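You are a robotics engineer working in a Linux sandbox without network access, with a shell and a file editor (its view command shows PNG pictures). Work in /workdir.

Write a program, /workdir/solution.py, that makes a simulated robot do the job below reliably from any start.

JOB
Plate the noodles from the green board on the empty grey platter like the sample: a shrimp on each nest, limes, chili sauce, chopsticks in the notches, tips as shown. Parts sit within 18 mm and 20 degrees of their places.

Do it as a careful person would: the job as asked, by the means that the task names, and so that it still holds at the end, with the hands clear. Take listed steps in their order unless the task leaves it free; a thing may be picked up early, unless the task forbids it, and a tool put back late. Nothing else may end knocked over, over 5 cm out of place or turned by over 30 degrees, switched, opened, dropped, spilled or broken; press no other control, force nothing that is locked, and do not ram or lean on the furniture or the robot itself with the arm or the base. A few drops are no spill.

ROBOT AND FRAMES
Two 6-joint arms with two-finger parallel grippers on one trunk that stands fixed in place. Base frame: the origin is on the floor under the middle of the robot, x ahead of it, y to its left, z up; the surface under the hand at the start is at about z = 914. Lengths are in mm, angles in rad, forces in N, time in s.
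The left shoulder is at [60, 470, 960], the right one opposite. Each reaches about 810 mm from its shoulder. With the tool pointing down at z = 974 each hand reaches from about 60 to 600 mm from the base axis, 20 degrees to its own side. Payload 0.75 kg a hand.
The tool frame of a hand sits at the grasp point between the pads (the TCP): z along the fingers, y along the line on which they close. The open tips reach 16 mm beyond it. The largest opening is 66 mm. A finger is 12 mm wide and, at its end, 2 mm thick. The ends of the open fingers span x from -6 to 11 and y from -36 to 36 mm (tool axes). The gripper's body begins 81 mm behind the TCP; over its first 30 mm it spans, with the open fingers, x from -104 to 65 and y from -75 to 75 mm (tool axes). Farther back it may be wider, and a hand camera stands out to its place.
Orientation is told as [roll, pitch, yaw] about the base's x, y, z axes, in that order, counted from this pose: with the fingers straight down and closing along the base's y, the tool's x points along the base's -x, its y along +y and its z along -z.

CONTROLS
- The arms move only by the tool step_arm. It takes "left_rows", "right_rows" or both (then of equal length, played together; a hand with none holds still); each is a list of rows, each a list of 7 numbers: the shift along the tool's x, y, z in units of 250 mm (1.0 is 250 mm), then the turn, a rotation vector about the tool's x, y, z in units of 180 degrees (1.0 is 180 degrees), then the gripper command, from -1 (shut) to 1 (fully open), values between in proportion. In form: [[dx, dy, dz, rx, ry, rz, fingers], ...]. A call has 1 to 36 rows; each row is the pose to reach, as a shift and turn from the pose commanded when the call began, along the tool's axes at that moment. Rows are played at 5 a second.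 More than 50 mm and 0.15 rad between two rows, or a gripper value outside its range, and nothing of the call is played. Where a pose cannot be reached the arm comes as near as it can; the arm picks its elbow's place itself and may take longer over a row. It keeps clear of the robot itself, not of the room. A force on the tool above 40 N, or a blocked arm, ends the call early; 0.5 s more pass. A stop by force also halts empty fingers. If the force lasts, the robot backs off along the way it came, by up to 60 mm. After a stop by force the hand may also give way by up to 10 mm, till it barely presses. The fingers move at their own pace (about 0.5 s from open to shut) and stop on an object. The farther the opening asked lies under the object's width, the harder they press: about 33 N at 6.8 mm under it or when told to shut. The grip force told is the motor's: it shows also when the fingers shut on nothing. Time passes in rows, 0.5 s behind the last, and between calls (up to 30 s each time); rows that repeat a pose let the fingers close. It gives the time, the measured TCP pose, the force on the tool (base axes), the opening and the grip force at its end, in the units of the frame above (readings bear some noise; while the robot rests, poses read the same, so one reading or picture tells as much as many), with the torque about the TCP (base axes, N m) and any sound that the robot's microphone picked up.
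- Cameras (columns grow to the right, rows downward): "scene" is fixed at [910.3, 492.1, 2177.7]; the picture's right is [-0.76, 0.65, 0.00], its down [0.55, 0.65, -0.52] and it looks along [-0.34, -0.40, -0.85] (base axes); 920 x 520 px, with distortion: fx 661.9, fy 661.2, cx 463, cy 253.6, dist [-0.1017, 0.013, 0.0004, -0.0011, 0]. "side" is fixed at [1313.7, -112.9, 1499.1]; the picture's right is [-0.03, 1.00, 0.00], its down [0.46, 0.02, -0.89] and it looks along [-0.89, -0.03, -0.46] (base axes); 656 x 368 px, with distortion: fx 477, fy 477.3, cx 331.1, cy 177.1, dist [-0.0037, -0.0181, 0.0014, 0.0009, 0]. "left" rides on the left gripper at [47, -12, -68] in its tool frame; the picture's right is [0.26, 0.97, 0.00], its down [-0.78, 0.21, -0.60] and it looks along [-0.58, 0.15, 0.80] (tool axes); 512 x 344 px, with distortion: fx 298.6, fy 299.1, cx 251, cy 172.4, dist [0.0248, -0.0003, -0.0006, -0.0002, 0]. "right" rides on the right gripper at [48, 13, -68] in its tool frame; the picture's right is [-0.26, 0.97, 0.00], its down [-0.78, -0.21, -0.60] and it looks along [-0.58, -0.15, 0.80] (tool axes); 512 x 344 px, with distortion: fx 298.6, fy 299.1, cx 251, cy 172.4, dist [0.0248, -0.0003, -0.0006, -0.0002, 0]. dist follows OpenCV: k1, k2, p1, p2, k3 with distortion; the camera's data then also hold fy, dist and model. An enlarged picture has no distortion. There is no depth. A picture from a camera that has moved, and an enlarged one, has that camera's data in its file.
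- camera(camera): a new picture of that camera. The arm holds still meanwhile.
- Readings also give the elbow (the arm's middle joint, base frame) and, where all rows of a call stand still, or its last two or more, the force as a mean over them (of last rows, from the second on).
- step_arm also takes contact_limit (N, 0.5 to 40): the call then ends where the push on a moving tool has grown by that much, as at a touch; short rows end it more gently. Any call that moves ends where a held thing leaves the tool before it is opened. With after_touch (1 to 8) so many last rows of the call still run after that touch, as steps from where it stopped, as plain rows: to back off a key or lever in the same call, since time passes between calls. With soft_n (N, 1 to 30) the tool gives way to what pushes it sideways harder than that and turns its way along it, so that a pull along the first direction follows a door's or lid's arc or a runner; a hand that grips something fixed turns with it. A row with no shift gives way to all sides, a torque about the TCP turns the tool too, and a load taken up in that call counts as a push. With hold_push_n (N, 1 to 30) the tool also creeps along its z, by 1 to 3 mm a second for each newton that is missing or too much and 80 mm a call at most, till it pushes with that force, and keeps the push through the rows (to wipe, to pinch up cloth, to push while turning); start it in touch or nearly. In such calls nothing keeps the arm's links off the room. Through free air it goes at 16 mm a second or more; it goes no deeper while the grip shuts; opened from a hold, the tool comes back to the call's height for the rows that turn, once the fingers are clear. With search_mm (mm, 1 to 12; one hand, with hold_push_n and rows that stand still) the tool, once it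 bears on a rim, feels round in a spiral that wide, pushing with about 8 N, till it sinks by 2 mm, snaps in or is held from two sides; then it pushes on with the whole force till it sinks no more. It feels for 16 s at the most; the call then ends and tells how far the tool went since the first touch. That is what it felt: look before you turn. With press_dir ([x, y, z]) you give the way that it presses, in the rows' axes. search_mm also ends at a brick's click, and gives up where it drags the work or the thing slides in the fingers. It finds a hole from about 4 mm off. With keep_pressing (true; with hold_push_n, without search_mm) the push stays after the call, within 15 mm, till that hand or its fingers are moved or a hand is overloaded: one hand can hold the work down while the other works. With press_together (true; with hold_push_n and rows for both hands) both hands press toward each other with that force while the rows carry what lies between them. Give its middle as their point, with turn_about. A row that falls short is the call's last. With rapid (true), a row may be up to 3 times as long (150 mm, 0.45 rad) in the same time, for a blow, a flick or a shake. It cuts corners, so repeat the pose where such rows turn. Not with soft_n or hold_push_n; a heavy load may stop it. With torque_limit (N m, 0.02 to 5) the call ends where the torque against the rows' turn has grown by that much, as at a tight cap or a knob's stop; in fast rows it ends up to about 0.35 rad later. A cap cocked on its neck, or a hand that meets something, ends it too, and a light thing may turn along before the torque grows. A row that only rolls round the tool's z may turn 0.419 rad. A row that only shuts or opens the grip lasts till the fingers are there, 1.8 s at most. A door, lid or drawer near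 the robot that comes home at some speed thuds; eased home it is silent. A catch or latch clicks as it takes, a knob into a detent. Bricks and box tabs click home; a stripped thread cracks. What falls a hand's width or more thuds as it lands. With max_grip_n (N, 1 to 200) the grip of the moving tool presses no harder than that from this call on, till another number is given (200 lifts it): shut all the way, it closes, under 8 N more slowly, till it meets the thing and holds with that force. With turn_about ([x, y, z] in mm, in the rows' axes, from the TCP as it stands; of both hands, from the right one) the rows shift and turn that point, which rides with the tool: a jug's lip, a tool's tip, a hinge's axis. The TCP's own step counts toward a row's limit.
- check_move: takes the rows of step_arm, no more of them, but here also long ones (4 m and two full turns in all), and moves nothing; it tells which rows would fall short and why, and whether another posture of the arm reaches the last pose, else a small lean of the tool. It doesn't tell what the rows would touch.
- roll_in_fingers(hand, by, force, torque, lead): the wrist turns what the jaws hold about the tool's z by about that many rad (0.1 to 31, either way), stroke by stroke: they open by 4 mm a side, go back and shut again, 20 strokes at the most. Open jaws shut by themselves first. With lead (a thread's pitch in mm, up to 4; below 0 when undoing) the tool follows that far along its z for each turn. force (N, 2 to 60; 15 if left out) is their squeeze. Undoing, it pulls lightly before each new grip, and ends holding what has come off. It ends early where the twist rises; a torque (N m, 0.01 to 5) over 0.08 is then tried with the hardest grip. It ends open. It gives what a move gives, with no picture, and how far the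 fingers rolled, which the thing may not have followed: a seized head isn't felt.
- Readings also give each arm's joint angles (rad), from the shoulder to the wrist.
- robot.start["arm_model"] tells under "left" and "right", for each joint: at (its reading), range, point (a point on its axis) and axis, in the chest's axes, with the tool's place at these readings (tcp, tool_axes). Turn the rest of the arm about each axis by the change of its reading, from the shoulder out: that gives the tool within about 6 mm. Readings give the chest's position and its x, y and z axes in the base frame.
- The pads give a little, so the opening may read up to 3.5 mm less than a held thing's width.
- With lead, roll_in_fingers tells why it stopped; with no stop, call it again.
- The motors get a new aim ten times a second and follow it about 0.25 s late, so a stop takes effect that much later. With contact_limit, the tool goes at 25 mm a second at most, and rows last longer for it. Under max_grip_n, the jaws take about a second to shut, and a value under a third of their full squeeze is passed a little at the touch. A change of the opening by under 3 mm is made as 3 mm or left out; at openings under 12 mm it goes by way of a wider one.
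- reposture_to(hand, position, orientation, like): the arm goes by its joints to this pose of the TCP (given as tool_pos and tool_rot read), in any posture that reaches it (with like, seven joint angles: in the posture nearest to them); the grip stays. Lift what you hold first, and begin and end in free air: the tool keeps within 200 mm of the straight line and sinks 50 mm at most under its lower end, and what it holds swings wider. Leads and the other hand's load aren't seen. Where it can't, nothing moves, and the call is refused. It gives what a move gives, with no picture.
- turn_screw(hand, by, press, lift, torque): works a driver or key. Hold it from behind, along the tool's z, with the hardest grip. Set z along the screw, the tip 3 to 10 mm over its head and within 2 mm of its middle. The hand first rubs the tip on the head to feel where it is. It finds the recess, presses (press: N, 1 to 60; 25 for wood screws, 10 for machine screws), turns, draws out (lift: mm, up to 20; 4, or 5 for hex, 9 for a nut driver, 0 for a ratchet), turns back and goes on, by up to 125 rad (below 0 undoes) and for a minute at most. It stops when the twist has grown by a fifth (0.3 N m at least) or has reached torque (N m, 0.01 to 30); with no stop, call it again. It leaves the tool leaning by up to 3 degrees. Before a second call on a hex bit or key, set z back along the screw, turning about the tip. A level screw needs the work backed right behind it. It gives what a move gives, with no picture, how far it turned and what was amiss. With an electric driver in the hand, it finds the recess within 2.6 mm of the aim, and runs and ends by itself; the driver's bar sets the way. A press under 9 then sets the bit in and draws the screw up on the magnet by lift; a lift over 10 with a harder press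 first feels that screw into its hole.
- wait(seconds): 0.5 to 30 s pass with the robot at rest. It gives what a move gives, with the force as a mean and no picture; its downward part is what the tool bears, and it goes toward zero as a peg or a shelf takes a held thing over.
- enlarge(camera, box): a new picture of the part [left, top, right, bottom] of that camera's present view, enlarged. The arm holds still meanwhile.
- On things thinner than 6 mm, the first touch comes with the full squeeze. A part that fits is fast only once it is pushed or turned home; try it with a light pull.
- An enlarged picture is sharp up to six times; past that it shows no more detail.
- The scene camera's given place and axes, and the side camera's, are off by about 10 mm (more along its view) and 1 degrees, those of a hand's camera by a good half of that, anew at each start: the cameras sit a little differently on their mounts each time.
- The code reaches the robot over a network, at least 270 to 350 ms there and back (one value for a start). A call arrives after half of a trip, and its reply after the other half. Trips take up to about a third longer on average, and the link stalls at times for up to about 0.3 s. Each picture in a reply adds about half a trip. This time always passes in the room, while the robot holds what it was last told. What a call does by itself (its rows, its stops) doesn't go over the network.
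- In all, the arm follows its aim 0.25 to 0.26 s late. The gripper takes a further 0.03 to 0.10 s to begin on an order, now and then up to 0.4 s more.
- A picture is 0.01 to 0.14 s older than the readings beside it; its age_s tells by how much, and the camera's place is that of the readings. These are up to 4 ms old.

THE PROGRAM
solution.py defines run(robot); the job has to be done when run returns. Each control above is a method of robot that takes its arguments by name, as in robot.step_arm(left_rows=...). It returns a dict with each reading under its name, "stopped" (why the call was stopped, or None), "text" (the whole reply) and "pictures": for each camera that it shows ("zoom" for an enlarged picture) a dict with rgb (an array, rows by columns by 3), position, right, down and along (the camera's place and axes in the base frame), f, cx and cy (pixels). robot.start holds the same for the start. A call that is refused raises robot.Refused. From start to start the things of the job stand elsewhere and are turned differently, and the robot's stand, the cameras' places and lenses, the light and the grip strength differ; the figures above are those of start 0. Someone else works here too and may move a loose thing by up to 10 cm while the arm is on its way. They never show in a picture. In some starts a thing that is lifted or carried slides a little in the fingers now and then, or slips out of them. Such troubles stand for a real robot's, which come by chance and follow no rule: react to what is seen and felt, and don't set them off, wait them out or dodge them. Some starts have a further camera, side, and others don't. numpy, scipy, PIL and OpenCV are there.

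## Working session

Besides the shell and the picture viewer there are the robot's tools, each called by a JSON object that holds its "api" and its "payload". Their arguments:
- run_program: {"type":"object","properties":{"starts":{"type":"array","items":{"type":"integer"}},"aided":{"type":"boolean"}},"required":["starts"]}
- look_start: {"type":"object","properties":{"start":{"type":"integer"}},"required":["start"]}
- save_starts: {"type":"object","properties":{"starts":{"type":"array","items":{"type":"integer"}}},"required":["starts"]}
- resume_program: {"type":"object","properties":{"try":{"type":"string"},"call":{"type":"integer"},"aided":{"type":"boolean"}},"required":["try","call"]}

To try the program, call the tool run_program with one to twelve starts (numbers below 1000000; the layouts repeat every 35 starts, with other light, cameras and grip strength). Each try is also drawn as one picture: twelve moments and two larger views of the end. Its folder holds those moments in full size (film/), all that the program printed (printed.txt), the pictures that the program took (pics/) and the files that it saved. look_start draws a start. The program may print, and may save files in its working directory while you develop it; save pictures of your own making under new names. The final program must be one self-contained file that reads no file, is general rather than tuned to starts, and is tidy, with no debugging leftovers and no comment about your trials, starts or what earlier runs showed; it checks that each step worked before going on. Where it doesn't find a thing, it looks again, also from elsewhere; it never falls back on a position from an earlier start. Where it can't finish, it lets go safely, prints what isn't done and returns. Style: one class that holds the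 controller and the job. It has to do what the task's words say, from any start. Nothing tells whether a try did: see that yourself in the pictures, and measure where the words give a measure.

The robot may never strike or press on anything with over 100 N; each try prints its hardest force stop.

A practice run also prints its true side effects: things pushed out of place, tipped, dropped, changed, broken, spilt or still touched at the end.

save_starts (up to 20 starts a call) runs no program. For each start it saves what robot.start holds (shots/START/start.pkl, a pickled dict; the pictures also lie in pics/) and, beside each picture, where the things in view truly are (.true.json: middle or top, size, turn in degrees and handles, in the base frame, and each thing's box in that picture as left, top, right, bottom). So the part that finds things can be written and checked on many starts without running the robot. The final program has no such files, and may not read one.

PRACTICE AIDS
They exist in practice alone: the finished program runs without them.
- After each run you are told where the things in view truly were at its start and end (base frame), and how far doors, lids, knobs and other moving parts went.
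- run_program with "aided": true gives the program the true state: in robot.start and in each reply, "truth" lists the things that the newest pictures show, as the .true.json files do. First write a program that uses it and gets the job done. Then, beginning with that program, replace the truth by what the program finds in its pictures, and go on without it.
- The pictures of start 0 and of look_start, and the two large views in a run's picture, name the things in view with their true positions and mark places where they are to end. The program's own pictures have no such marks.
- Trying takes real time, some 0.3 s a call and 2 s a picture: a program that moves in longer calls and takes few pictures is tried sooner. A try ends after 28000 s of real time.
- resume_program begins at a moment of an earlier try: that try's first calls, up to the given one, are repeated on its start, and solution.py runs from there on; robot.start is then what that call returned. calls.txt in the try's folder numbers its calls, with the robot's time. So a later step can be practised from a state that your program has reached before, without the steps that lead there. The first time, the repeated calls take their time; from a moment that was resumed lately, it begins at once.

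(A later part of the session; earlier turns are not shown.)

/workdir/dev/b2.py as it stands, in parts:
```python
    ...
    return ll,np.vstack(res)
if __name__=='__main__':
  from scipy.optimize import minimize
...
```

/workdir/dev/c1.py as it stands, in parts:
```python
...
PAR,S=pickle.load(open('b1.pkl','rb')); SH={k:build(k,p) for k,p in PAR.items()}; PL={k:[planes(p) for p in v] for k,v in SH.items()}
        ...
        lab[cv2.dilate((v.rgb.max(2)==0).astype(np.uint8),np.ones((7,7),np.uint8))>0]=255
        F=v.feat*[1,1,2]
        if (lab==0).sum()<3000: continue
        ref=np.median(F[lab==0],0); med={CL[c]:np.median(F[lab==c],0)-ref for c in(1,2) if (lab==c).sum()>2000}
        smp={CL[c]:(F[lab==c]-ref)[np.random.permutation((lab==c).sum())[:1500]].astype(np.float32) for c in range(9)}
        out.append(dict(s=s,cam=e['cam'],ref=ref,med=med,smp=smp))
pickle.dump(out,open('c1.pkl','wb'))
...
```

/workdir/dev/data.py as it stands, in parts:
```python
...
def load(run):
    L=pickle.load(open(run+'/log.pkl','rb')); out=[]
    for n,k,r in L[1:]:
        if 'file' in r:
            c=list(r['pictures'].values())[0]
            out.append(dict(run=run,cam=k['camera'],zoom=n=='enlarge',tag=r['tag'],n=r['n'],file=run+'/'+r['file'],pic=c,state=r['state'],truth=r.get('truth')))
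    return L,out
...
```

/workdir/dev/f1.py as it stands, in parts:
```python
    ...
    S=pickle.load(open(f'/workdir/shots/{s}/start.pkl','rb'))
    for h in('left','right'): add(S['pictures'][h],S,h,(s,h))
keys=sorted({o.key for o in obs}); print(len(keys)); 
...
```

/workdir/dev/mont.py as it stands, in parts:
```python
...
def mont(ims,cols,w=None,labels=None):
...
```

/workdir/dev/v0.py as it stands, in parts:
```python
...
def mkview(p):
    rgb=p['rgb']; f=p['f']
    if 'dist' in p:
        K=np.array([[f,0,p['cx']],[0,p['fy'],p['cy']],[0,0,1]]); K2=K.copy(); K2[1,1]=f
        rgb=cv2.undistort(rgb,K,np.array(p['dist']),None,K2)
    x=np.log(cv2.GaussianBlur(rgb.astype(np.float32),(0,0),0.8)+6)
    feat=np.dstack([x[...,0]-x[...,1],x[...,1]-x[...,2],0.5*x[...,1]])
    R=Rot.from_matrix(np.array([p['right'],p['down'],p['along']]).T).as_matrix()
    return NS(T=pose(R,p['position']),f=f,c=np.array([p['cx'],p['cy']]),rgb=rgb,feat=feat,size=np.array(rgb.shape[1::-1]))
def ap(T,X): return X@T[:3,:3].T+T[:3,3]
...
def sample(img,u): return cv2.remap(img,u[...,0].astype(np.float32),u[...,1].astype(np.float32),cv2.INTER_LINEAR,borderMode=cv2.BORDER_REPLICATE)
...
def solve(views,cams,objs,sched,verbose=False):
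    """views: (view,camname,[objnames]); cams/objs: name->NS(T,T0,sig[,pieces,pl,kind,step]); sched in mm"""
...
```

View /workdir/dev/a.png

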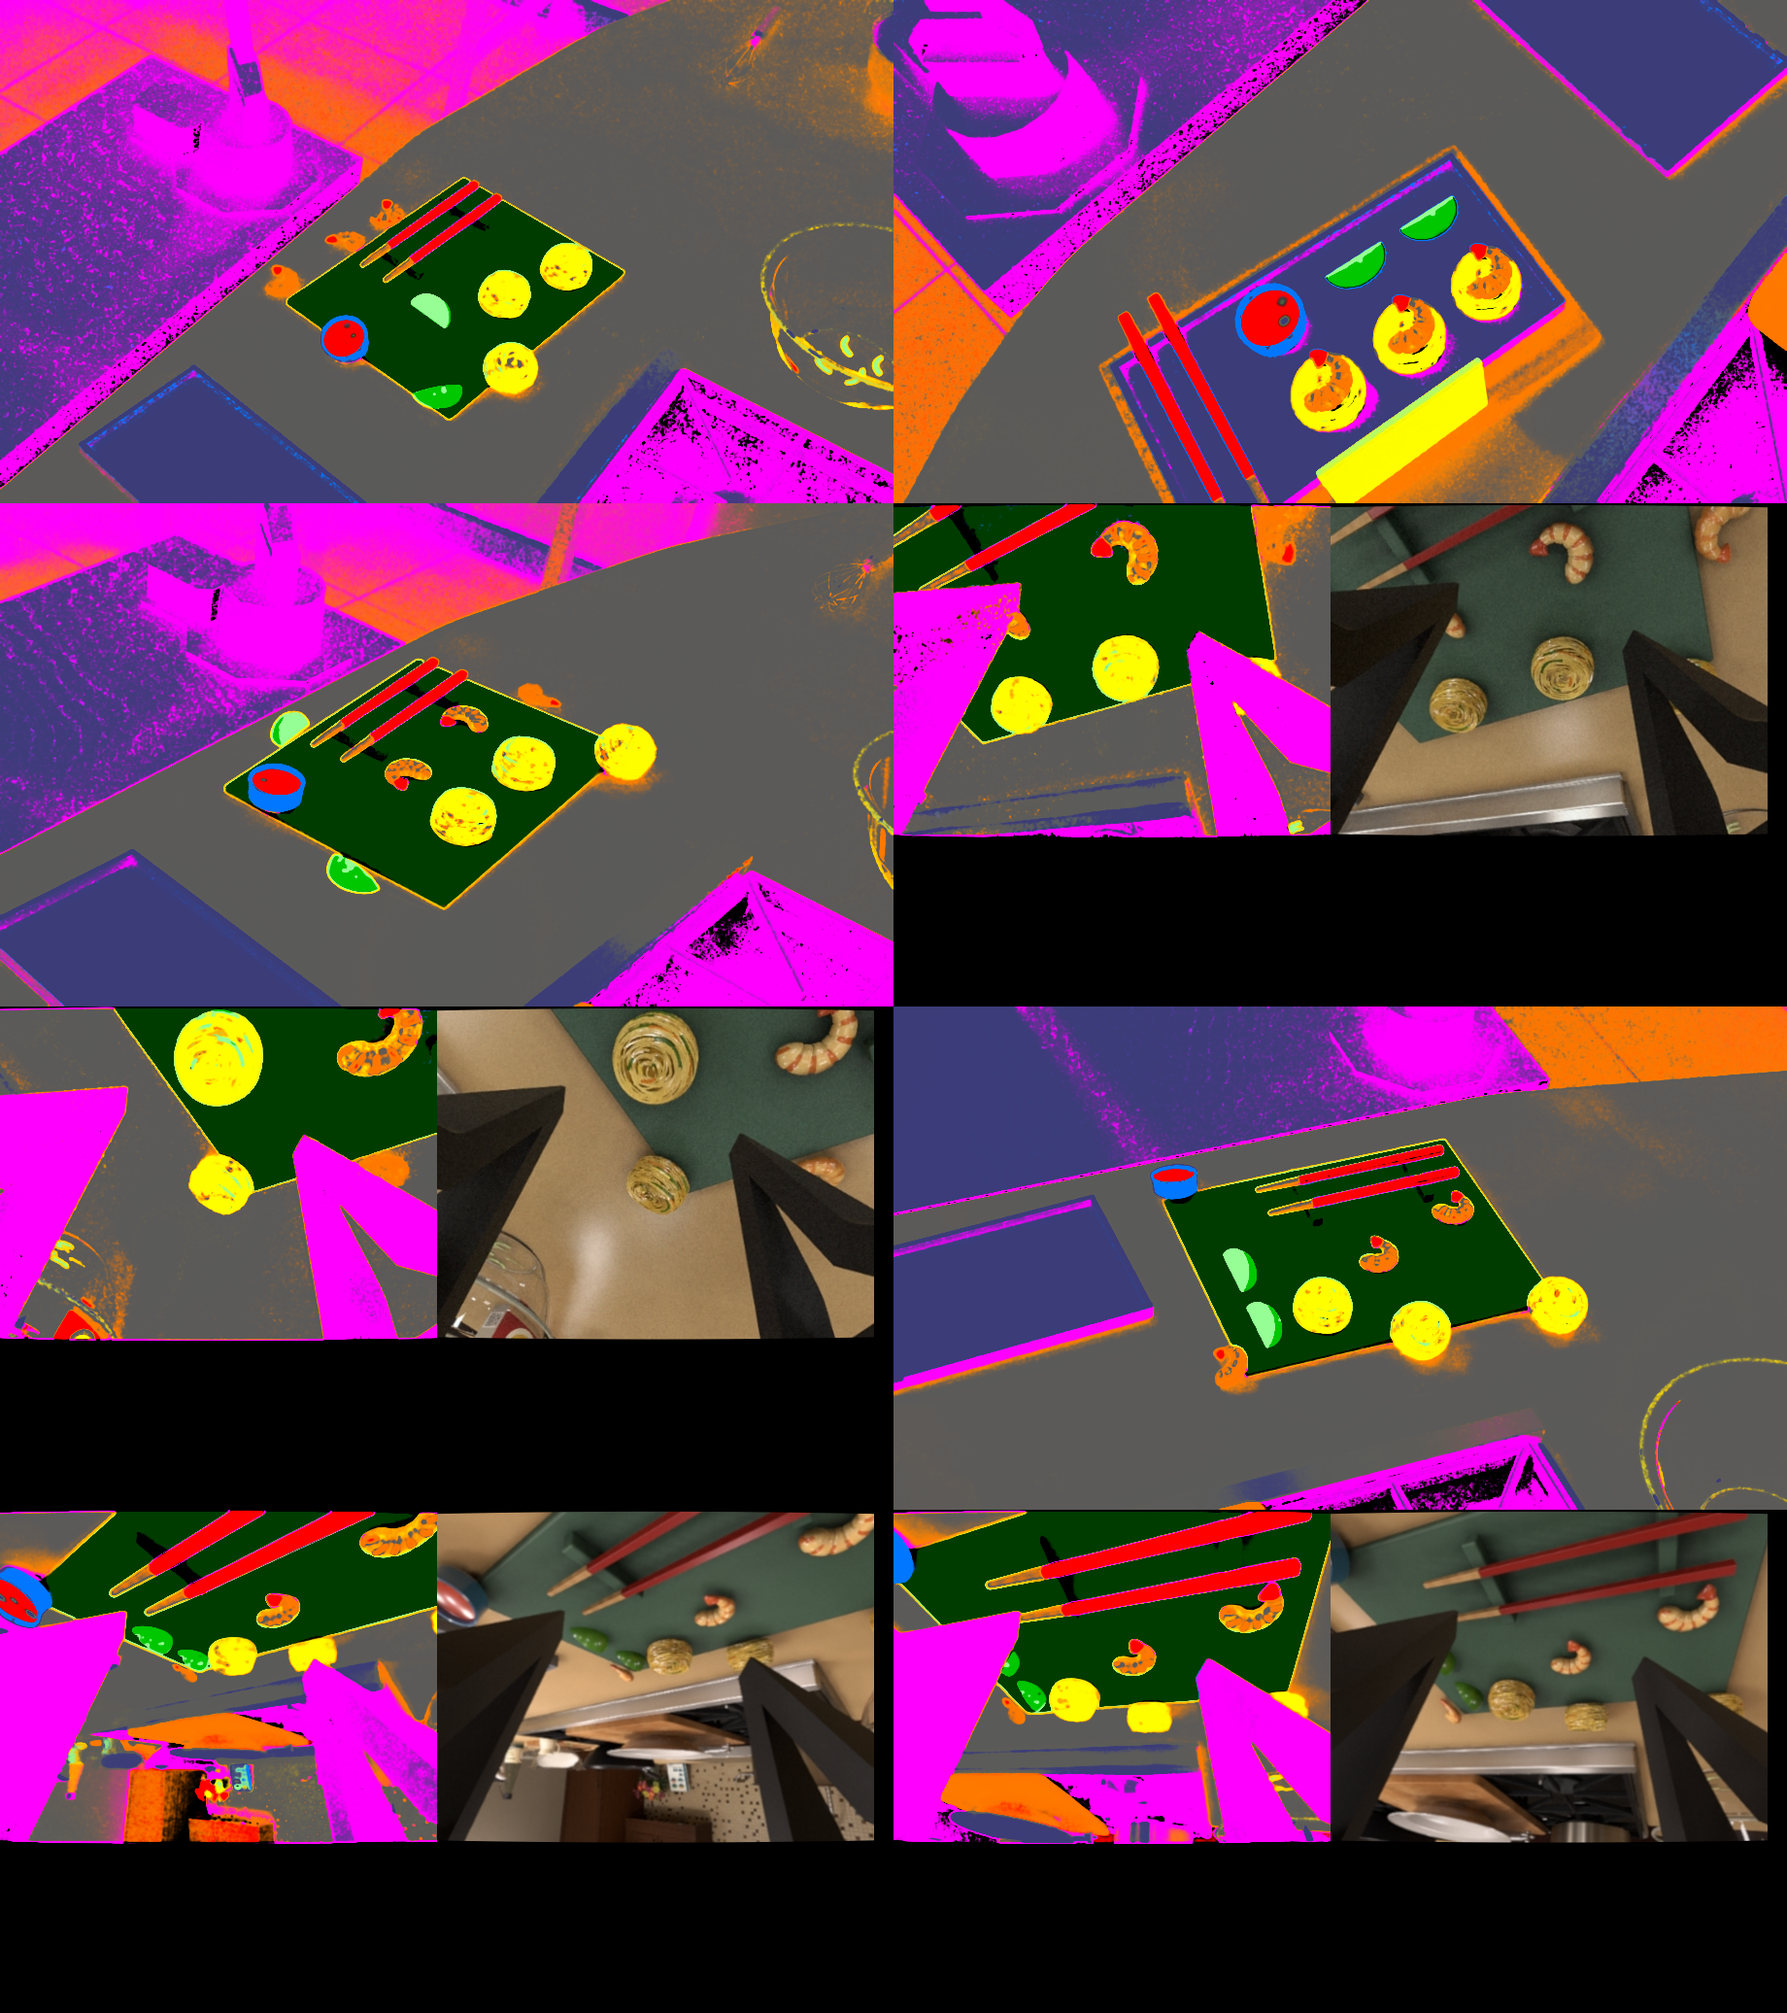

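```bash
cd /workdir/dev; cat > feat.py <<'E'
import numpy as np,cv2
def feat4(v,T):
    x=np.log(cv2.GaussianBlur(v.rgb.astype(np.float32),(0,0),0.9)+6); a,b,l=x[...,0]-x[...,1],x[...,1]-x[...,2],x[...,1]
    H,W=l.shape; down=T[2,0]*(np.arange(W)-v.c[0])/v.f+T[2,1]*(np.arange(H)[:,None]-v.c[1])/v.f+T[2,2]
    scale=v.f*np.maximum(-down,.1)/(T[2,3]-925)
    g=np.sqrt(sum(w*cv2.Sobel(c,-1,i,1-i,scale=1/8)**2 for w,c in((9,a),(1,l)) for i in(0,1)))
    t=np.log(cv2.medianBlur(g,5)*scale**.5+.004).astype(np.float32)
    return np.dstack([a,b,l,t])
E
sed -e 's/F=v.feat\*\[1,1,2\]/from feat import feat4; F=feat4(v,cam.T)/' -e 's/ref=np.median(F\[lab==0\],0);/ref=np.median(F[lab==0],0); t0=ref[3]; ref[3]=0;/' -e 's/ref=ref,/ref=ref,t0=t0,/' c1.py | sed '/^for s in S:$/,$d' > c3.py; python c3.py
cat > c4.py <<'E'
from shapes0 import *; from mont import mont; from feat import feat4
out=pickle.load(open('c1.pkl','rb')); rng=np.random.default_rng(0)
for c in('scene','left','right'): print(c,[round(float(np.mean([o['t0'] for o in out if o['cam']==c and o['s']==s])),2) for s in(0,3,7,9,12,20,28,31)])
def get(k):
    A=np.vstack([o['smp'][k] for o in out if o['cam']=='scene']); B=np.vstack([o['smp'][k] for o in out if o['cam']!='scene'])
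    return np.vstack([X[rng.integers(len(X),size=20000)] for X in(A,B) if len(X)])
W,Dh,Sh,Ch=get('wedge'),get('dish'),get('shrimp'),get('chop'); tail=lambda X:(X[:,0]>.25)&(X[:,1]<.8*X[:,0]-.12); skin=lambda X:X[:,1]*.2-X[:,0]>.52
data={'counter':(get('counter'),2,3),'board':(get('board'),1,2),'platter':(get('platter'),2,2),'robot':(get('finger'),1,1),'nest':(get('nest'),2,1),'shrimp':(Sh[~tail(Sh)],2,1),'skin':(W[skin(W)],1,.5),'flesh':(W[~skin(W)],1,.5),
 'blue':(Dh[Dh[:,0]<-.15],2,.5),'red':(np.vstack([Sh[tail(Sh)],Dh[Dh[:,0]>.1][:8000],Ch[Ch[:,0]>.3][:8000]]),2,1)}
def lp(X,c):
    z=(X-c[1:5])/c[5:9]; r=c[9]; return np.log(c[0]/np.prod(c[5:9])/np.sqrt(1-r*r))-.5*((z[...,0]**2-2*r*z[...,0]*z[...,1]+z[...,1]**2)/(1-r*r)+z[...,2]**2+z[...,3]**2)
TAB=[]
for k,(X,n,pr) in data.items():
    X=X+rng.normal(size=X.shape)*[.008,.012,.08,.15]; best=None
    for rep in range(4):
        C=[np.r_[1/n,X[rng.integers(len(X))],X.std(0)*(1+i),0] for i in range(n)]
        for it in range(40):
            P=np.exp([lp(X,c) for c in C]); tot=P.sum(0)+.01; P/=tot; C=[]
            for p in P:
                m=p@X/p.sum(); S=((X-m).T*p)@(X-m)/p.sum(); s=np.sqrt(np.diag(S)); C.append(np.r_[p.mean(),m,s,S[0,1]/s[0]/s[1]])
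        if best is None or np.log(tot).mean()>best[0]: best=(np.log(tot).mean(),C)
    for c in best[1]: c[0]*=pr; TAB.append((k,c))
TAB.append(('counter',np.array([.8,.07,.05,-.35,-4.1,.06,.08,.35,.5,.6])))
TAB.append(('board',np.array([.3,-.38,-.14,-.9,-3.5,.07,.06,.3,.7,0])))
for k,c in TAB: print(f"    ('{k}', "+', '.join(f'{x:.2f}' if i not in(5,6) else f'{x:.3f}' for i,x in enumerate(c))+'),')
COL=dict(counter=(90,90,90),board=(0,60,0),platter=(120,60,60),robot=(255,0,255),nest=(0,255,255),shrimp=(0,120,255),skin=(0,200,0),flesh=(150,255,150),blue=(255,120,0),red=(0,0,255))
ims=[]
for s,tags in((7,['board']),(20,[]),(28,['board'])):
    L,P=load(f'/workdir/runs/006_start{s}')
    for e in [e for e in P if e['tag'] in tags]+([e for e in P if e['cam']=='left' and not e['zoom']][3:5] if s==20 else []):
        v=mkview(pic(e)); ref=np.mean([o['ref'] for o in out if o['s']==s and o['cam']==e['cam']],0); F=feat4(v,v.T)-ref
        Pp=np.exp([lp(F,c) for k,c in TAB]); Pp/=Pp.sum(0)+.003; im=np.einsum('khw,kc->hwc',Pp,np.array([COL[k] for k,c in TAB],float)).astype(np.uint8); ims.append(im)
        if not e['zoom']: ims[-1]=np.hstack([im[:,50:510],v.rgb[:,50:510,::-1]])
cv2.imwrite('a.png',np.vstack([mont([ims[0][100:480],ims[3][100:480]],2),mont(ims[1:3],2)]))
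E
time python c4.py
```

```text
scene [-4.49, -4.01, -4.46, -4.63, -4.5, -4.5, -4.6, -4.78]
left [-4.16, -4.17, -4.4, -4.56, -4.55, -4.07, -4.69, -4.39]
right [-4.26, -4.5, -4.28, -4.44, -4.5, -4.02, -4.64, -4.05]
    ('counter', 2.28, 0.00, 0.00, -0.00, -4.46, 0.013, 0.026, 0.10, 0.32, 0.56),
    ('counter', 0.69, -0.01, -0.05, -0.01, -3.91, 0.035, 0.076, 0.21, 0.72, 0.91),
    ('board', 1.97, -0.40, -0.16, -0.54, -3.86, 0.031, 0.031, 0.16, 0.47, 0.01),
    ('platter', 1.43, -0.19, -0.38, -0.20, -4.31, 0.011, 0.021, 0.14, 0.35, 0.31),
    ('platter', 0.57, -0.18, -0.36, -0.49, -3.33, 0.020, 0.044, 0.27, 0.70, 0.71),
    ('robot', 0.99, -0.08, -0.21, -1.52, -3.36, 0.047, 0.082, 0.27, 0.62, 0.75),
    ('nest', 0.72, 0.02, 0.31, -0.07, -2.59, 0.038, 0.136, 0.19, 0.52, 0.70),
    ('nest', 0.27, -0.00, 0.33, -0.35, -1.75, 0.100, 0.200, 0.31, 0.47, 0.50),
    ('shrimp', 0.53, 0.07, 0.12, 0.05, -2.14, 0.053, 0.073, 0.17, 0.52, 0.70),
    ('shrimp', 0.46, 0.18, 0.20, -0.46, -1.45, 0.120, 0.137, 0.32, 0.42, 0.71),
    ('skin', 0.50, -0.57, 0.72, -0.36, -2.38, 0.071, 0.190, 0.23, 0.66, -0.37),
    ('flesh', 0.50, -0.27, 0.29, -0.03, -2.69, 0.064, 0.179, 0.22, 0.94, -0.07),
    ('blue', 0.22, -0.31, -0.48, -0.50, -1.17, 0.096, 0.090, 0.27, 0.47, 0.39),
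    ('blue', 0.28, -0.57, -0.48, -0.73, -2.49, 0.156, 0.062, 0.21, 0.80, 0.49),
    ('red', 0.71, 0.50, -0.11, -0.68, -1.46, 0.185, 0.166, 0.29, 0.76, 0.41),
    ('red', 0.29, 0.81, -0.15, -1.41, -0.88, 0.163, 0.089, 0.36, 0.59, 0.34),
    ('counter', 0.80, 0.07, 0.05, -0.35, -4.10, 0.060, 0.080, 0.35, 0.50, 0.60),
    ('board', 0.30, -0.38, -0.14, -0.90, -3.50, 0.070, 0.060, 0.30, 0.70, 0.00),
real	0m7.507s
user	0m7.275s
sys	0m0.421s
```

View /workdir/dev/a.png

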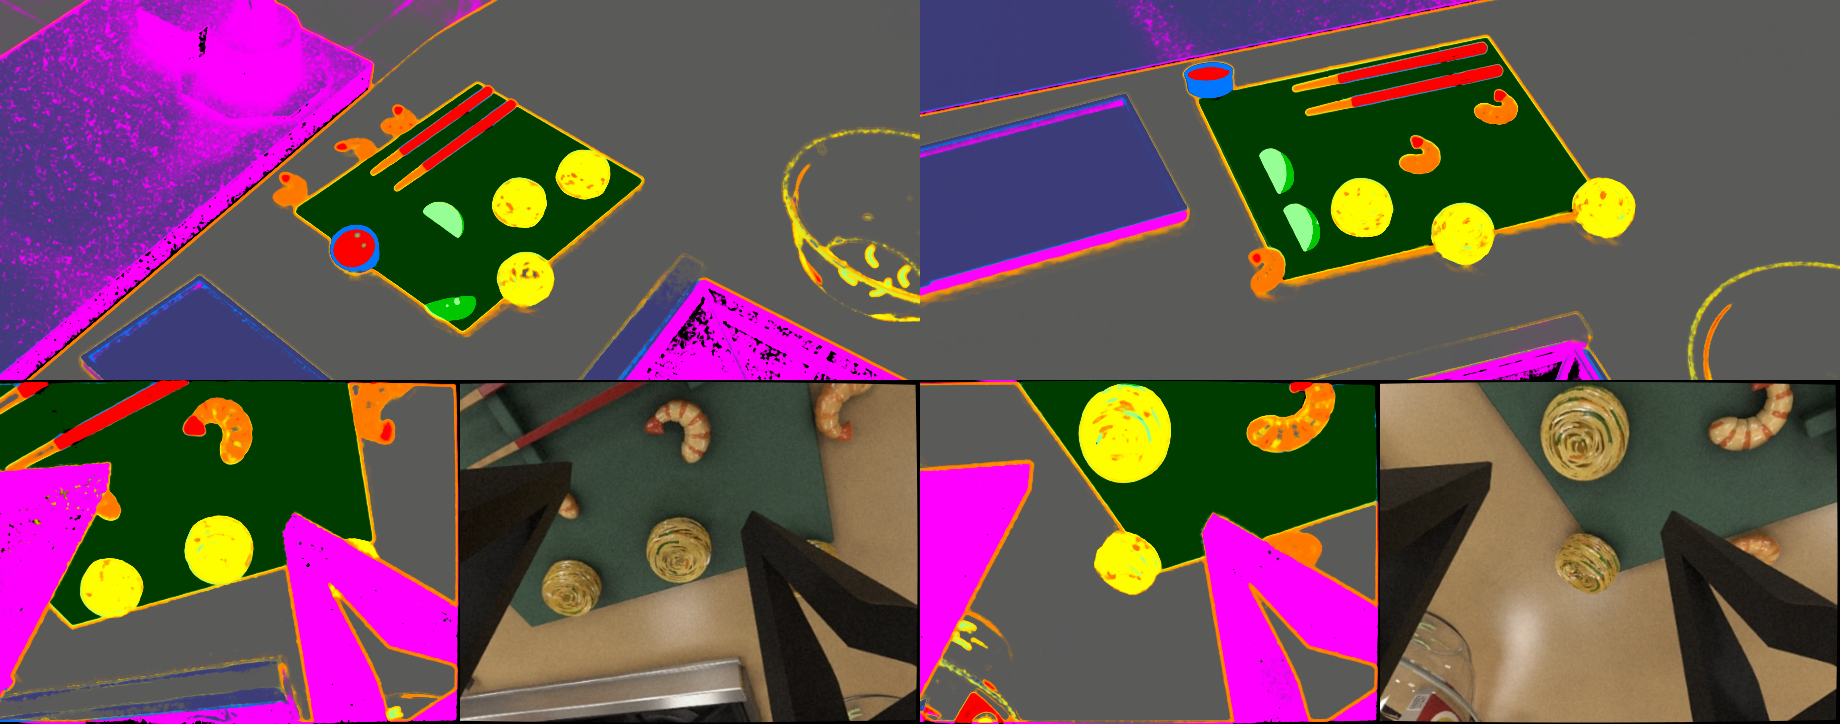

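```bash
mkdir -p /workdir/src; cd /workdir/src; cat > a_base.py <<'E'
"""Plate noodle nests, shrimps, limes, chili sauce and chopsticks like the sample.

The outlines of the platter, the board and the fingers calibrate the cameras and the arms. Then the
program repeats one round until every place is filled: survey the counter, plan a grip for the next
part, check the part with the hand's camera, carry it over (by way of a free spot where one grip or
one arm does not do) and look at the result. Lengths are in mm and angles in rad.
"""
from types import SimpleNamespace as Record

import cv2
import numpy as np
from scipy.linalg import null_space
from scipy.spatial import ConvexHull
from scipy.spatial.transform import Rotation

# ------------------------------------------------------------------------------------------ geometry
# Poses are 4 x 4 matrices. These helpers also take stacks of them.

X, Y, Z = np.eye(3)
DOWN = np.diag([-1.0, 1.0, -1.0])


def turn(vector):
    vector = np.asarray(vector, float)
    return Rotation.from_rotvec(vector.reshape(-1, 3)).as_matrix().reshape(*vector.shape, 3)


def about(axis, angle):
    return turn(np.multiply.outer(angle, axis))


def pose(rotation=np.eye(3), position=np.zeros(3)):
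    result = np.zeros(np.broadcast_shapes(np.shape(rotation)[:-2], np.shape(position)[:-1]) + (4, 4))
    result[..., :3, :3], result[..., :3, 3], result[..., 3, 3] = rotation, position, 1
    return result


def inverse(frame):
    back = frame[..., :3, :3].swapaxes(-1, -2)
    return pose(back, -(back @ frame[..., :3, 3:])[..., 0])


def transform(frame, points):
    return points @ frame[..., :3, :3].swapaxes(-1, -2) + frame[..., None, :3, 3]


def twist(step):
    """The pose that six numbers give: a shift and a rotation vector."""
    return pose(turn(step[..., 3:]), step[..., :3])


def difference(start, end):
    """The twist that leads from one pose to another, in the axes of the first."""
    change = inverse(start) @ end
    return np.concatenate([change[..., :3, 3], Rotation.from_matrix(change[..., :3, :3]).as_rotvec()], -1)


def shifted(frame, shift):
    return pose(frame[..., :3, :3], frame[..., :3, 3] + shift)


def heading(frame):
    return np.arctan2(frame[..., 1, 0] - frame[..., 0, 1], frame[..., 0, 0] + frame[..., 1, 1])


def lean(frame):
    return np.arccos(np.clip(frame[..., 2, 2], -1, 1))


def wrapped(angle):
    return (angle + np.pi) % (2 * np.pi) - np.pi


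def grid(*axes):
    return np.stack(np.meshgrid(*axes, indexing='ij'), -1).reshape(-1, len(axes)).astype(float)


def unit(vectors):
    return vectors / np.linalg.norm(vectors, axis=-1, keepdims=True)


def lookup(image, pixels, mode=cv2.INTER_LINEAR):
    """The image's values at an array of (column, row) pairs."""
    flat = np.atleast_2d(pixels.reshape(-1, *pixels.shape[-2:])).astype(np.float32)
    values = cv2.remap(image, flat, None, mode, borderMode=cv2.BORDER_REPLICATE)
    return values.reshape(pixels.shape[:-1] + image.shape[2:])


# ------------------------------------------------------------------------------------------ the arms

SIDE = {'left': -1, 'right': 1}
UPPER_ARM, FOREARM, HAND = np.array([60.0, 0.0, 300.0]), 300.0, 199.7
JOINT_RANGE = np.array([[-3.05, -1.81, 0.04, -3.05, -1.83, -3.05], [3.05, 1.22, 3.10, 3.05, 2.19, 3.05]])
STRETCH = 600.0  # farthest that the wrist is taken from the shoulder


def shoulder(hand):
    return np.array([60.0, -470.0 * SIDE[hand], 960.0])


def tool_of(hand, joints):
    """Forward kinematics. All joints turn about +z or +y here, on both arms."""
    frame = pose(position=shoulder(hand))
    links = (0 * Z, 0 * Z, UPPER_ARM, FOREARM * Z, 0 * Z, 0 * Z)
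    for k, (axis, link) in enumerate(zip((Z, Y, Y, Z, Y, Z), links)):
        frame = frame @ pose(about(axis, joints[..., k]), link)
    return frame @ pose(position=HAND * Z)


def wrist_of(hand, tool):
    return tool[..., :3, 3] - HAND * tool[..., :3, 2] - shoulder(hand)


def joints_of(hand, tool):
    """Inverse kinematics, elbow up."""
    wrist, upper = wrist_of(hand, tool), np.linalg.norm(UPPER_ARM)
    span = np.clip(np.linalg.norm(wrist, axis=-1), 20, upper + FOREARM - 0.01)
    bearing = np.arctan2(wrist[..., 1], wrist[..., 0])
    rise = np.arctan2(wrist[..., 2], np.hypot(wrist[..., 0], wrist[..., 1]))
    rise = rise + np.arccos((upper ** 2 + span ** 2 - FOREARM ** 2) / (2 * upper * span))
    bend = np.arccos((span ** 2 - upper ** 2 - FOREARM ** 2) / (2 * upper * FOREARM))
    lift, pitch = np.arctan2(UPPER_ARM[2], UPPER_ARM[0]) - rise, np.pi / 2 - rise + bend
    rest = about(Y, -pitch) @ about(Z, -bearing) @ tool[..., :3, :3]
    return np.stack([bearing, lift, pitch - lift, np.arctan2(rest[..., 1, 2], rest[..., 0, 2]), lean(rest),
                     np.arctan2(rest[..., 2, 1], -rest[..., 2, 0])], -1)


def slack(hand, joints):
    """How far each joint sags under the arm's weight, and how far friction holds it off that place."""
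    out = np.hypot(*wrist_of(hand, tool_of(hand, joints))[:2]) / 1000 - 0.5
    return (np.radians([0, 1.25 + 2.52 * out, 0.48, 0, 0.06, 0]),
            np.radians([0.14, max(0.83 + 1.81 * out, 0.2), 0.35, 0.11, 0.15, 0.15]))


# ------------------------------------------------------------------------------------------ shapes


def solid(pieces, spacing, part=lambda points, normals: np.zeros(len(points), int)):
    """A shape made of convex pieces, with evenly spread points on its surface, each in a part of it."""
    hulls, rng, samples = [ConvexHull(piece) for piece in pieces], np.random.default_rng(0), []
    for hull in hulls:
        corners = hull.points[hull.simplices]
        areas = np.linalg.norm(np.cross(corners[:, 1] - corners[:, 0], corners[:, 2] - corners[:, 0]), axis=1)
        faces = rng.choice(len(areas), int(20 * hull.area / spacing ** 2) + 1, p=areas / areas.sum())
        points = np.einsum('nk,nkd->nd', rng.dirichlet(np.ones(3), len(faces)), corners[faces])
        depth = np.min([(points @ other.equations[:, :3].T + other.equations[:, 3]).max(1) for other in hulls], 0)
        samples.append(np.c_[points, hull.equations[faces, :3]][depth > -0.1])
    samples = np.vstack(samples)
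    cells = np.c_[np.round(samples[:, :3] / spacing), np.round(samples[:, 3:] * 0.75)]
    _, cell, counts = np.unique(cells, axis=0, return_inverse=True, return_counts=True)
    means = np.stack([np.bincount(cell.ravel(), column) for column in samples.T], 1) / counts[:, None]
    points, normals = means[counts > 2, :3], unit(means[counts > 2, 3:])
    corners = np.vstack([hull.points[hull.vertices] for hull in hulls])
    corners = corners[np.unique(np.round(corners / spacing * 1.5), axis=0, return_index=True)[1]]
    return Record(pieces=pieces, planes=[hull.equations for hull in hulls], points=points, normals=normals,
                  areas=counts[counts > 2] * spacing ** 2 / 20, parts=part(points, normals),
                  skin=np.vstack([points, corners]))


def lathe(radii, heights):
    angles = np.linspace(0, 2 * np.pi, 28, endpoint=False)
    return np.vstack([np.c_[r * np.cos(angles), r * np.sin(angles), 0 * angles + z] for r, z in zip(radii, heights)])


def ball(x, y, z, radius):
    return lathe(radius * np.sin(np.linspace(0.2, 2.94, 8)), radius * np.cos(np.linspace(0.2, 2.94, 8)))[::2] + (x, y, z)


def lime_shape():
    """A 60 degree wedge that lies on a cut face, with its edge along x and its skin toward +y."""
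    along, across = grid(np.linspace(0, np.pi, 17), np.linspace(0, np.pi / 3, 6)).T
    points = np.c_[27.3 * np.cos(along), 24.9 * np.sin(along) * np.cos(across), 24.9 * np.sin(along) * np.sin(across)]
    return solid([points - (0, 12.6, 10.4)], 3.5, lambda points, normals: (normals[:, 1] > 0.05).astype(int))


def shrimp_shape():
    """A curl that is open toward -y, with its head at +x."""
    joints = [ball(*row) for row in ((15.5, 2.3, 1, 8), (9.6, 8.8, 1, 8.8), (1.3, 12, 1, 8.7), (-8.7, 9.8, 0.8, 7.7),
                                     (-14.2, 3.3, 0.5, 7.2), (-16, -4, 0.5, 5.5), (-14.2, -12.4, 0.5, 3.8))]
    tail = np.vstack([ball(-12.7, -14, 0.7, 4.7), ball(-11.4, -19.6, 0.7, 3.3), ball(-6.4, -12.2, 1, 2.4)])
    return solid([np.vstack(pair) for pair in zip(joints, joints[1:])] + [tail], 3.5,
                 lambda points, normals: (points[:, 1] < -11).astype(int))


def stick_shape():
    """A square chopstick along y, with its bare tip at +y."""
    lengths = np.linspace(-110, 110, 23)
    halves = np.interp(lengths, (-110, 60, 110), (4.1, 3.3, 2.4))
    return solid([np.vstack([grid((-h, h), (y,), (-h, h)) for y, h in zip(lengths, halves)])], 4,
                 lambda points, normals: (points[:, 1] > 60).astype(int))


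def board_shape():
    rounding = ball(0, 0, 0, 3.5)
    return solid([np.vstack([rounding + corner for corner in grid((-167, 167), (-121.7, 121.7), (3.5, 6.5))])], 40)


COUNTER = 914.0
FINGER = solid([np.vstack([grid((-2.1, 7.8), (0, 1.8), (16,)), grid((-25, 24), (6.3,), (-48,)),
                           grid((-13, 20.6), (29.8,), (-48,))])], 5)
TRAYS = {'platter': solid([grid((-160.2, 160.2), (-85, 85), (16.8, 17))], 40), 'board': board_shape()}
TRAY_SIZE = {'platter': (320, 170), 'board': (340, 250)}
PLATTER_FLOOR, PLATTER_RIM, BOARD_TOP, NOTCHES = 5.0, 18.0, 10.0, (108.0, 134.0)

# Each kind of part: its number, its shape about its middle, half its height, whether it is round, and for
# each part of its surface how well each colour speaks for it.
KINDS = {
    'nest': Record(count=3, half=15, round=True, looks=[{'nest': 1, 'shrimp': 0.35, 'flesh': 0.3}],
                   shape=solid([lathe((24.3, 27.9, 28.7, 28.3, 26, 23.9), (-15, -11, -4, 4, 11, 15))], 5)),
    'shrimp': Record(count=3, half=7, round=False, shape=shrimp_shape(),
                     looks=[{'shrimp': 1, 'red': 0.5, 'nest': 0.15}, {'red': 2, 'shrimp': 0.2}]),
    'lime': Record(count=2, half=10.4, round=False, shape=lime_shape(),
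                   looks=[{'flesh': 1, 'skin': 0.5}, {'skin': 1, 'flesh': 0.55}]),
    'dish': Record(count=1, half=11, round=True, looks=[{'blue': 1, 'red': 0.3}, {'red': 1, 'blue': 0.8}],
                   shape=solid([lathe((20.6, 24.8, 25.6, 26.5), (-11, -8, -1, 11))], 5,
                               lambda points, normals: (normals[:, 2] > 0.9).astype(int))),
    'stick': Record(count=2, half=4, round=False, shape=stick_shape(),
                    looks=[{'red': 1, 'shrimp': 0.2}, {'shrimp': 0.9, 'nest': 0.7, 'counter': 0.4}]),
}

# ------------------------------------------------------------------------------------------ pictures

# A pixel's features are log(R/G), log(G/B) and log(G), all relative to the counter's, and the log of its
# texture. Each colour is a sum of Gaussians: weight, means, deviations, correlation of the first two.
COLOURS = (
    ('counter', 2.28, (0.00, 0.00, 0.00, -4.46), (0.013, 0.026, 0.10, 0.32), 0.56),
    ('counter', 0.69, (-0.01, -0.05, -0.01, -3.91), (0.035, 0.076, 0.21, 0.72), 0.91),
    ('counter', 0.80, (0.07, 0.05, -0.35, -4.10), (0.060, 0.080, 0.35, 0.50), 0.60),
    ('board', 1.97, (-0.40, -0.16, -0.54, -3.86), (0.031, 0.031, 0.16, 0.47), 0.00),
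    ('board', 0.30, (-0.38, -0.14, -0.90, -3.50), (0.070, 0.060, 0.30, 0.70), 0.00),
    ('platter', 1.43, (-0.19, -0.38, -0.20, -4.31), (0.011, 0.021, 0.14, 0.35), 0.31),
    ('platter', 0.57, (-0.18, -0.36, -0.49, -3.33), (0.020, 0.044, 0.27, 0.70), 0.71),
    ('robot', 0.99, (-0.08, -0.21, -1.52, -3.36), (0.047, 0.082, 0.27, 0.62), 0.75),
    ('nest', 0.72, (0.02, 0.31, -0.07, -2.59), (0.038, 0.136, 0.19, 0.52), 0.70),
    ('nest', 0.27, (0.00, 0.33, -0.35, -1.75), (0.100, 0.200, 0.31, 0.47), 0.50),
    ('shrimp', 0.53, (0.07, 0.12, 0.05, -2.14), (0.053, 0.073, 0.17, 0.52), 0.70),
    ('shrimp', 0.46, (0.18, 0.20, -0.46, -1.45), (0.120, 0.137, 0.32, 0.42), 0.71),
    ('skin', 0.50, (-0.57, 0.72, -0.36, -2.38), (0.071, 0.190, 0.23, 0.66), -0.37),
    ('flesh', 0.50, (-0.27, 0.29, -0.03, -2.69), (0.064, 0.179, 0.22, 0.94), -0.07),
    ('blue', 0.22, (-0.31, -0.48, -0.50, -1.17), (0.096, 0.090, 0.27, 0.47), 0.39),
    ('blue', 0.28, (-0.57, -0.48, -0.73, -2.49), (0.156, 0.062, 0.21, 0.80), 0.49),
    ('red', 0.71, (0.50, -0.11, -0.68, -1.46), (0.185, 0.166, 0.29, 0.76), 0.41),
    ('red', 0.29, (0.81, -0.15, -1.41, -0.88), (0.163, 0.089, 0.36, 0.59), 0.34),
)
SURFACES = {'counter': (0, 0, 0), 'board': (-0.40, -0.16, -0.52), 'platter': (-0.19, -0.38, -0.22)}
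NEUTRAL = 0.4  # evidence that speaks neither for a part nor against it


def rays_of(view, pixels):
    return np.concatenate([(pixels - view.centre) / view.f, np.ones_like(pixels[..., :1])], -1)


def project(view, points):
    """Pixels of points that are given in the camera's frame."""
    return points[..., :2] / np.maximum(points[..., 2:], 1e-3) * view.f + view.centre


def white_balance(features, white):
    """The counter's colour: the offset that best explains these pixels as counter, board or platter."""
    offsets = features[:, None, :3] - np.array(list(SURFACES.values()))
    for width in (0.12, 0.08, 0.05, 0.04, 0.03, 0.03):
        weights = np.exp(-0.5 * (((offsets - white) / (width, width, 0.3)) ** 2).sum(-1))
        white = (np.einsum('nk,nkc->c', weights, offsets) + 5 * white) / (weights.sum() + 5)
    return white


def develop(picture, white):
    """A picture without distortion, with its features and the chance of each colour at each pixel."""
    rgb, f, centre = picture['rgb'], picture['f'], np.array([picture['cx'], picture['cy']])
    height, width = rgb.shape[:2]
    lens, ideal = ([[f, 0, centre[0]], [0, fy, centre[1]], [0, 0, 1]] for fy in (picture.get('fy', f), f))
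    source = cv2.initUndistortRectifyMap(np.array(lens), np.array(picture.get('dist', [0.0] * 5)), None,
                                         np.array(ideal), (width, height), cv2.CV_32FC2)[0]
    axes = Rotation.from_matrix(np.array([picture[name] for name in ('right', 'down', 'along')]).T).as_matrix()
    view = Record(f=f, centre=centre, told=pose(axes, picture['position']),
                  hidden=((source < 2) | (source > (width - 3, height - 3))).any(-1))
    logs = np.log(cv2.GaussianBlur(lookup(rgb.astype(np.float32), source), (0, 0), 0.9) + 6)
    colour = np.dstack([logs[..., 0] - logs[..., 1], logs[..., 1] - logs[..., 2], logs[..., 1]])
    rays = rays_of(view, np.indices((width, height)).T.astype(np.float32)) @ axes.T
    depth = (view.told[2, 3] - COUNTER - 10) / np.maximum(-rays[..., 2], 0.1)
    spots = view.told[:2, 3] + rays[::8, ::8, :2] * depth[::8, ::8, None]
    view.white = white_balance(colour[::8, ::8][(np.abs(spots - (450, 150)) < (170, 650)).all(-1)], white)
    colour -= view.white.astype(np.float32)
    slope = sum(gain * cv2.Sobel(colour[..., k], -1, d, 1 - d, scale=1 / 8) ** 2
                for k, gain in ((0, 9), (2, 1)) for d in (0, 1))
    texture = np.log(cv2.medianBlur(np.sqrt(slope), 5) * np.sqrt(f / depth).astype(np.float32) + 0.004)
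    channels, view.chance = [*cv2.split(colour), texture], {}
    for name, weight, means, deviations, link in COLOURS:
        a, b, light, rough = ((channel - m) / d for channel, m, d in zip(channels, means, deviations))
        distance = (a - link * b) ** 2 / (1 - link ** 2) + b * b + light * light + rough * rough
        peak = float(weight / np.prod(deviations) / np.sqrt(1 - link ** 2))
        view.chance[name] = view.chance.get(name, 0) + peak * np.exp(-0.5 * np.minimum(distance, 80))
    total = sum(view.chance.values()) + 0.003
    view.chance = {name: density / total for name, density in view.chance.items()}
    view.colour = colour * np.array([1, 1, 0.5], np.float32)
    return view


def silhouette(view, shape, placed, margin=0):
    """The pixels that a shape covers; placed is its pose in the camera's frame."""
    mask = np.zeros(view.hidden.shape, np.uint8)
    for piece in shape.pieces:
        points = transform(placed, piece)
        if (points[:, 2] > 8).sum() > 2:
            hull = cv2.convexHull(np.round(8 * project(view, points[points[:, 2] > 8])).astype(np.int32))
            cv2.fillConvexPoly(mask, hull, 1, shift=3)
            if margin:
                cv2.polylines(mask, [hull], True, 1, 2 * margin, shift=3)
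    return mask > 0


def outline(view, shape, placed, hidden, spacing):
    """Points along the visible outline of a shape, in its own frame, and their outward normals in the picture."""
    eye, points, normals = inverse(placed)[:3, 3], [], []
    for piece, planes in zip(shape.pieces, shape.planes):
        axis, rays = -planes[np.argmax(planes @ np.append(eye, 1)), :3], piece - eye
        flat = rays @ null_space([axis]) / np.maximum(rays @ axis, 1e-3)[:, None]
        corners = piece[cv2.convexHull(flat.astype(np.float32), returnPoints=False)[:, 0]]
        sides = np.roll(corners, -1, 0) - corners
        across = np.cross(sides, unit(corners + sides / 2 - eye))
        ends = np.append(0, np.cumsum(np.linalg.norm(across, axis=1)))
        side, share = np.divmod(np.interp(np.arange(spacing / 2, ends[-1], spacing), ends, np.arange(len(ends))), 1)
        side = side.astype(int)
        points.append(corners[side] + share[:, None] * sides[side])
        normals.append(across[side] * np.sign((across[side] * (points[-1] - piece.mean(0))).sum(1))[:, None])
    points, normals = np.vstack(points), unit(np.vstack(normals) @ placed[:2, :3].T)
    seen = transform(placed, points)
    if len(shape.pieces) > 1:
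        hidden = hidden | silhouette(view, shape, placed)
    covered = lookup(hidden.view(np.uint8), project(view, seen) + 2 * normals, cv2.INTER_NEAREST)
    keep = (seen[:, 2] > 10) & (covered == 0)
    return points[keep], normals[keep]


def find_edges(view, evidence, pixels, normals, reach, band):
    """Along each normal, the offset to the colour step where the evidence ends, and how clear that is (0 to 1)."""
    offsets = np.arange(-reach - band - 2, reach + band + 3)
    lines, at = pixels[:, None] + offsets[:, None] * normals[:, None], np.arange(band + 2, len(offsets) - band - 2)
    colour, sums = lookup(view.colour, lines), np.cumsum(lookup(evidence, lines), 1)
    step = np.linalg.norm(colour[:, at + 1] + colour[:, at + 2] - colour[:, at - 1] - colour[:, at - 2], axis=2) / 2
    ending = (sums[:, at - 2] - sums[:, at - 2 - band] - sums[:, at + 1 + band] + sums[:, at + 1]) / band
    peak = np.pad((step[:, 1:-1] >= step[:, :-2]) & (step[:, 1:-1] > step[:, 2:]), ((0, 0), (1, 1)))
    peak &= lookup(view.hidden.view(np.uint8), lines[:, at], cv2.INTER_NEAREST) == 0
    clear = peak * np.minimum(step / 0.15, 1) * np.clip(1.5 * ending, 0.1, 1)
    best = ((clear + 0.2 * peak * step) * np.exp(-(offsets[at] / reach) ** 2)).argmax(1).clip(1, len(at) - 2)
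    before, top, after = (step[np.arange(len(best)), best + k] for k in (-1, 0, 1))
    fine = np.clip(0.5 * (before - after) / np.minimum(before - 2 * top + after, -1e-6), -1, 1)
    return offsets[at][best] + fine, clear[np.arange(len(best)), best]


def fit_outlines(view, sights, placer, mean, spread, reaches):
    """Update a Gaussian estimate so that shapes lie on their outlines in a picture.

    A sight has a shape, its evidence picture, a mask of what hides it and a spacing; placer gives their poses
    in the camera's frame for a state. Gives the new mean and covariance, and each sight's matched share.
    """
    state, prior = mean.copy(), np.linalg.inv(spread)
    slopes = [difference(base, moved) / 1e-5 for base, moved in zip(placer(mean), placer(mean + 1e-5 * np.eye(len(mean))))]
    for reach in reaches:
        information, pull, shares = prior.copy(), prior @ (mean - state), []
        for sight, placed, slope in zip(sights, placer(state), slopes):
            points, normals = outline(view, sight.shape, placed, sight.hidden, sight.spacing)
            if len(points) < 8:
                shares.append(np.nan)
                continue
            seen = transform(placed, points)
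            scale = view.f / seen[:, 2]
            pixel_reach = int(np.clip(reach * np.median(scale), 3, 90))
            offsets, clear = find_edges(view, sight.evidence, project(view, seen), normals, pixel_reach,
                                        int(np.clip(2 * np.median(scale), 2, 6)))
            push = np.c_[normals, -(normals * seen[:, :2]).sum(1) / seen[:, 2]] @ placed[:3, :3] * scale[:, None]
            jacobian = np.c_[push, np.cross(points, push)] @ slope.T
            noise = max(pixel_reach / 3, 0.9)
            weights = clear / (1 + (offsets / noise) ** 2)
            shares.append(np.mean(weights > 0.25))
            weights = weights / noise ** 2 / max(3, len(points) / 25)
            information += jacobian.T @ (weights[:, None] * jacobian)
            pull += jacobian.T @ (weights * offsets)
        state += np.linalg.solve(information, pull)
    return state, np.linalg.inv(information), np.array(shares)


def evidence_for(view, kind, hidden):
    """One picture for each part of the kind's surface."""
    layers = np.dstack([sum(gain * view.chance[name] for name, gain in look.items()) for look in KINDS[kind].looks])
    layers[hidden] = NEUTRAL
    return layers


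def agreement(view, kind, evidence, placed):
    """For poses in the camera's frame: the area (square pixels) that speaks for the part, and its whole area."""
    shape = KINDS[kind].shape
    seen = transform(placed.astype(np.float32), shape.points.astype(np.float32))
    facing = -np.einsum('...d,...d', seen, shape.normals @ placed[..., :3, :3].swapaxes(-1, -2))
    areas = np.maximum(facing, 0) * shape.areas * view.f ** 2 / np.maximum(seen[..., 2], 50) ** 3
    found = lookup(evidence, project(view, seen))[..., np.arange(len(shape.parts)), shape.parts]
    return (areas * (found - NEUTRAL)).sum(-1), areas.sum(-1)


def climb(judge, starts, spread, rounds, rng):
    """Random search from each start. judge gives corrected poses and their values."""
    best, top = judge(starts)
    for k in range(rounds):
        steps = rng.normal(size=(len(best), 40, 6)) * rng.uniform(0, 1.4, (len(best), 40, 6)) * spread * 0.78 ** k
        tried, values = judge(pose(turn(steps[..., 3:]) @ best[:, None, :3, :3], best[:, None, :3, 3] + steps[..., :3]))
        rows, winners = np.arange(len(best)), values.argmax(1)
        better = values[rows, winners] > top
        best[better], top[better] = tried[rows, winners][better], values[rows, winners][better]
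    return best[top.argmax()], top.max()


# ------------------------------------------------------------------------------------------ the counter from above

MAP_ORIGIN, MAP_SIZE = np.array([220.0, -480.0]), (500, 1180)  # one pixel is one mm


def relief(name):
    """Heights of a tray over the counter, in a picture about its middle with two pixels to the mm."""
    u, v = np.meshgrid(np.arange(-360, 361) / 2, np.arange(-270, 271) / 2)
    length, width = TRAY_SIZE[name]
    if name == 'board':
        rests = (np.abs(np.abs(u + 40) - 65) < 6) & (np.abs(v + 73) < 37)
        heights = np.where(rests, BOARD_TOP + 14, BOARD_TOP)
    else:
        notch = np.clip(PLATTER_RIM + 2 * (np.abs(u[..., None] - NOTCHES).min(-1) - 6.5), PLATTER_RIM - 4, PLATTER_RIM)
        heights = np.where((np.abs(u) < length / 2 - 6) & (np.abs(v) < width / 2 - 6), PLATTER_FLOOR, notch)
    return np.where((np.abs(u) <= length / 2) & (np.abs(v) <= width / 2), heights, 0).astype(np.float32)


RELIEFS = {name: relief(name) for name in TRAYS}


def height_at(heights, points):
    return lookup(heights, points[..., :2] - MAP_ORIGIN, cv2.INTER_NEAREST)


def lowered(shape, poses, heights):
    """The poses moved up or down until the shape just touches the ground."""
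    points = transform(poses, shape.skin)
    return shifted(poses, (height_at(heights, points) - points[..., 2]).max(-1)[..., None] * Z)


def with_things(heights, things):
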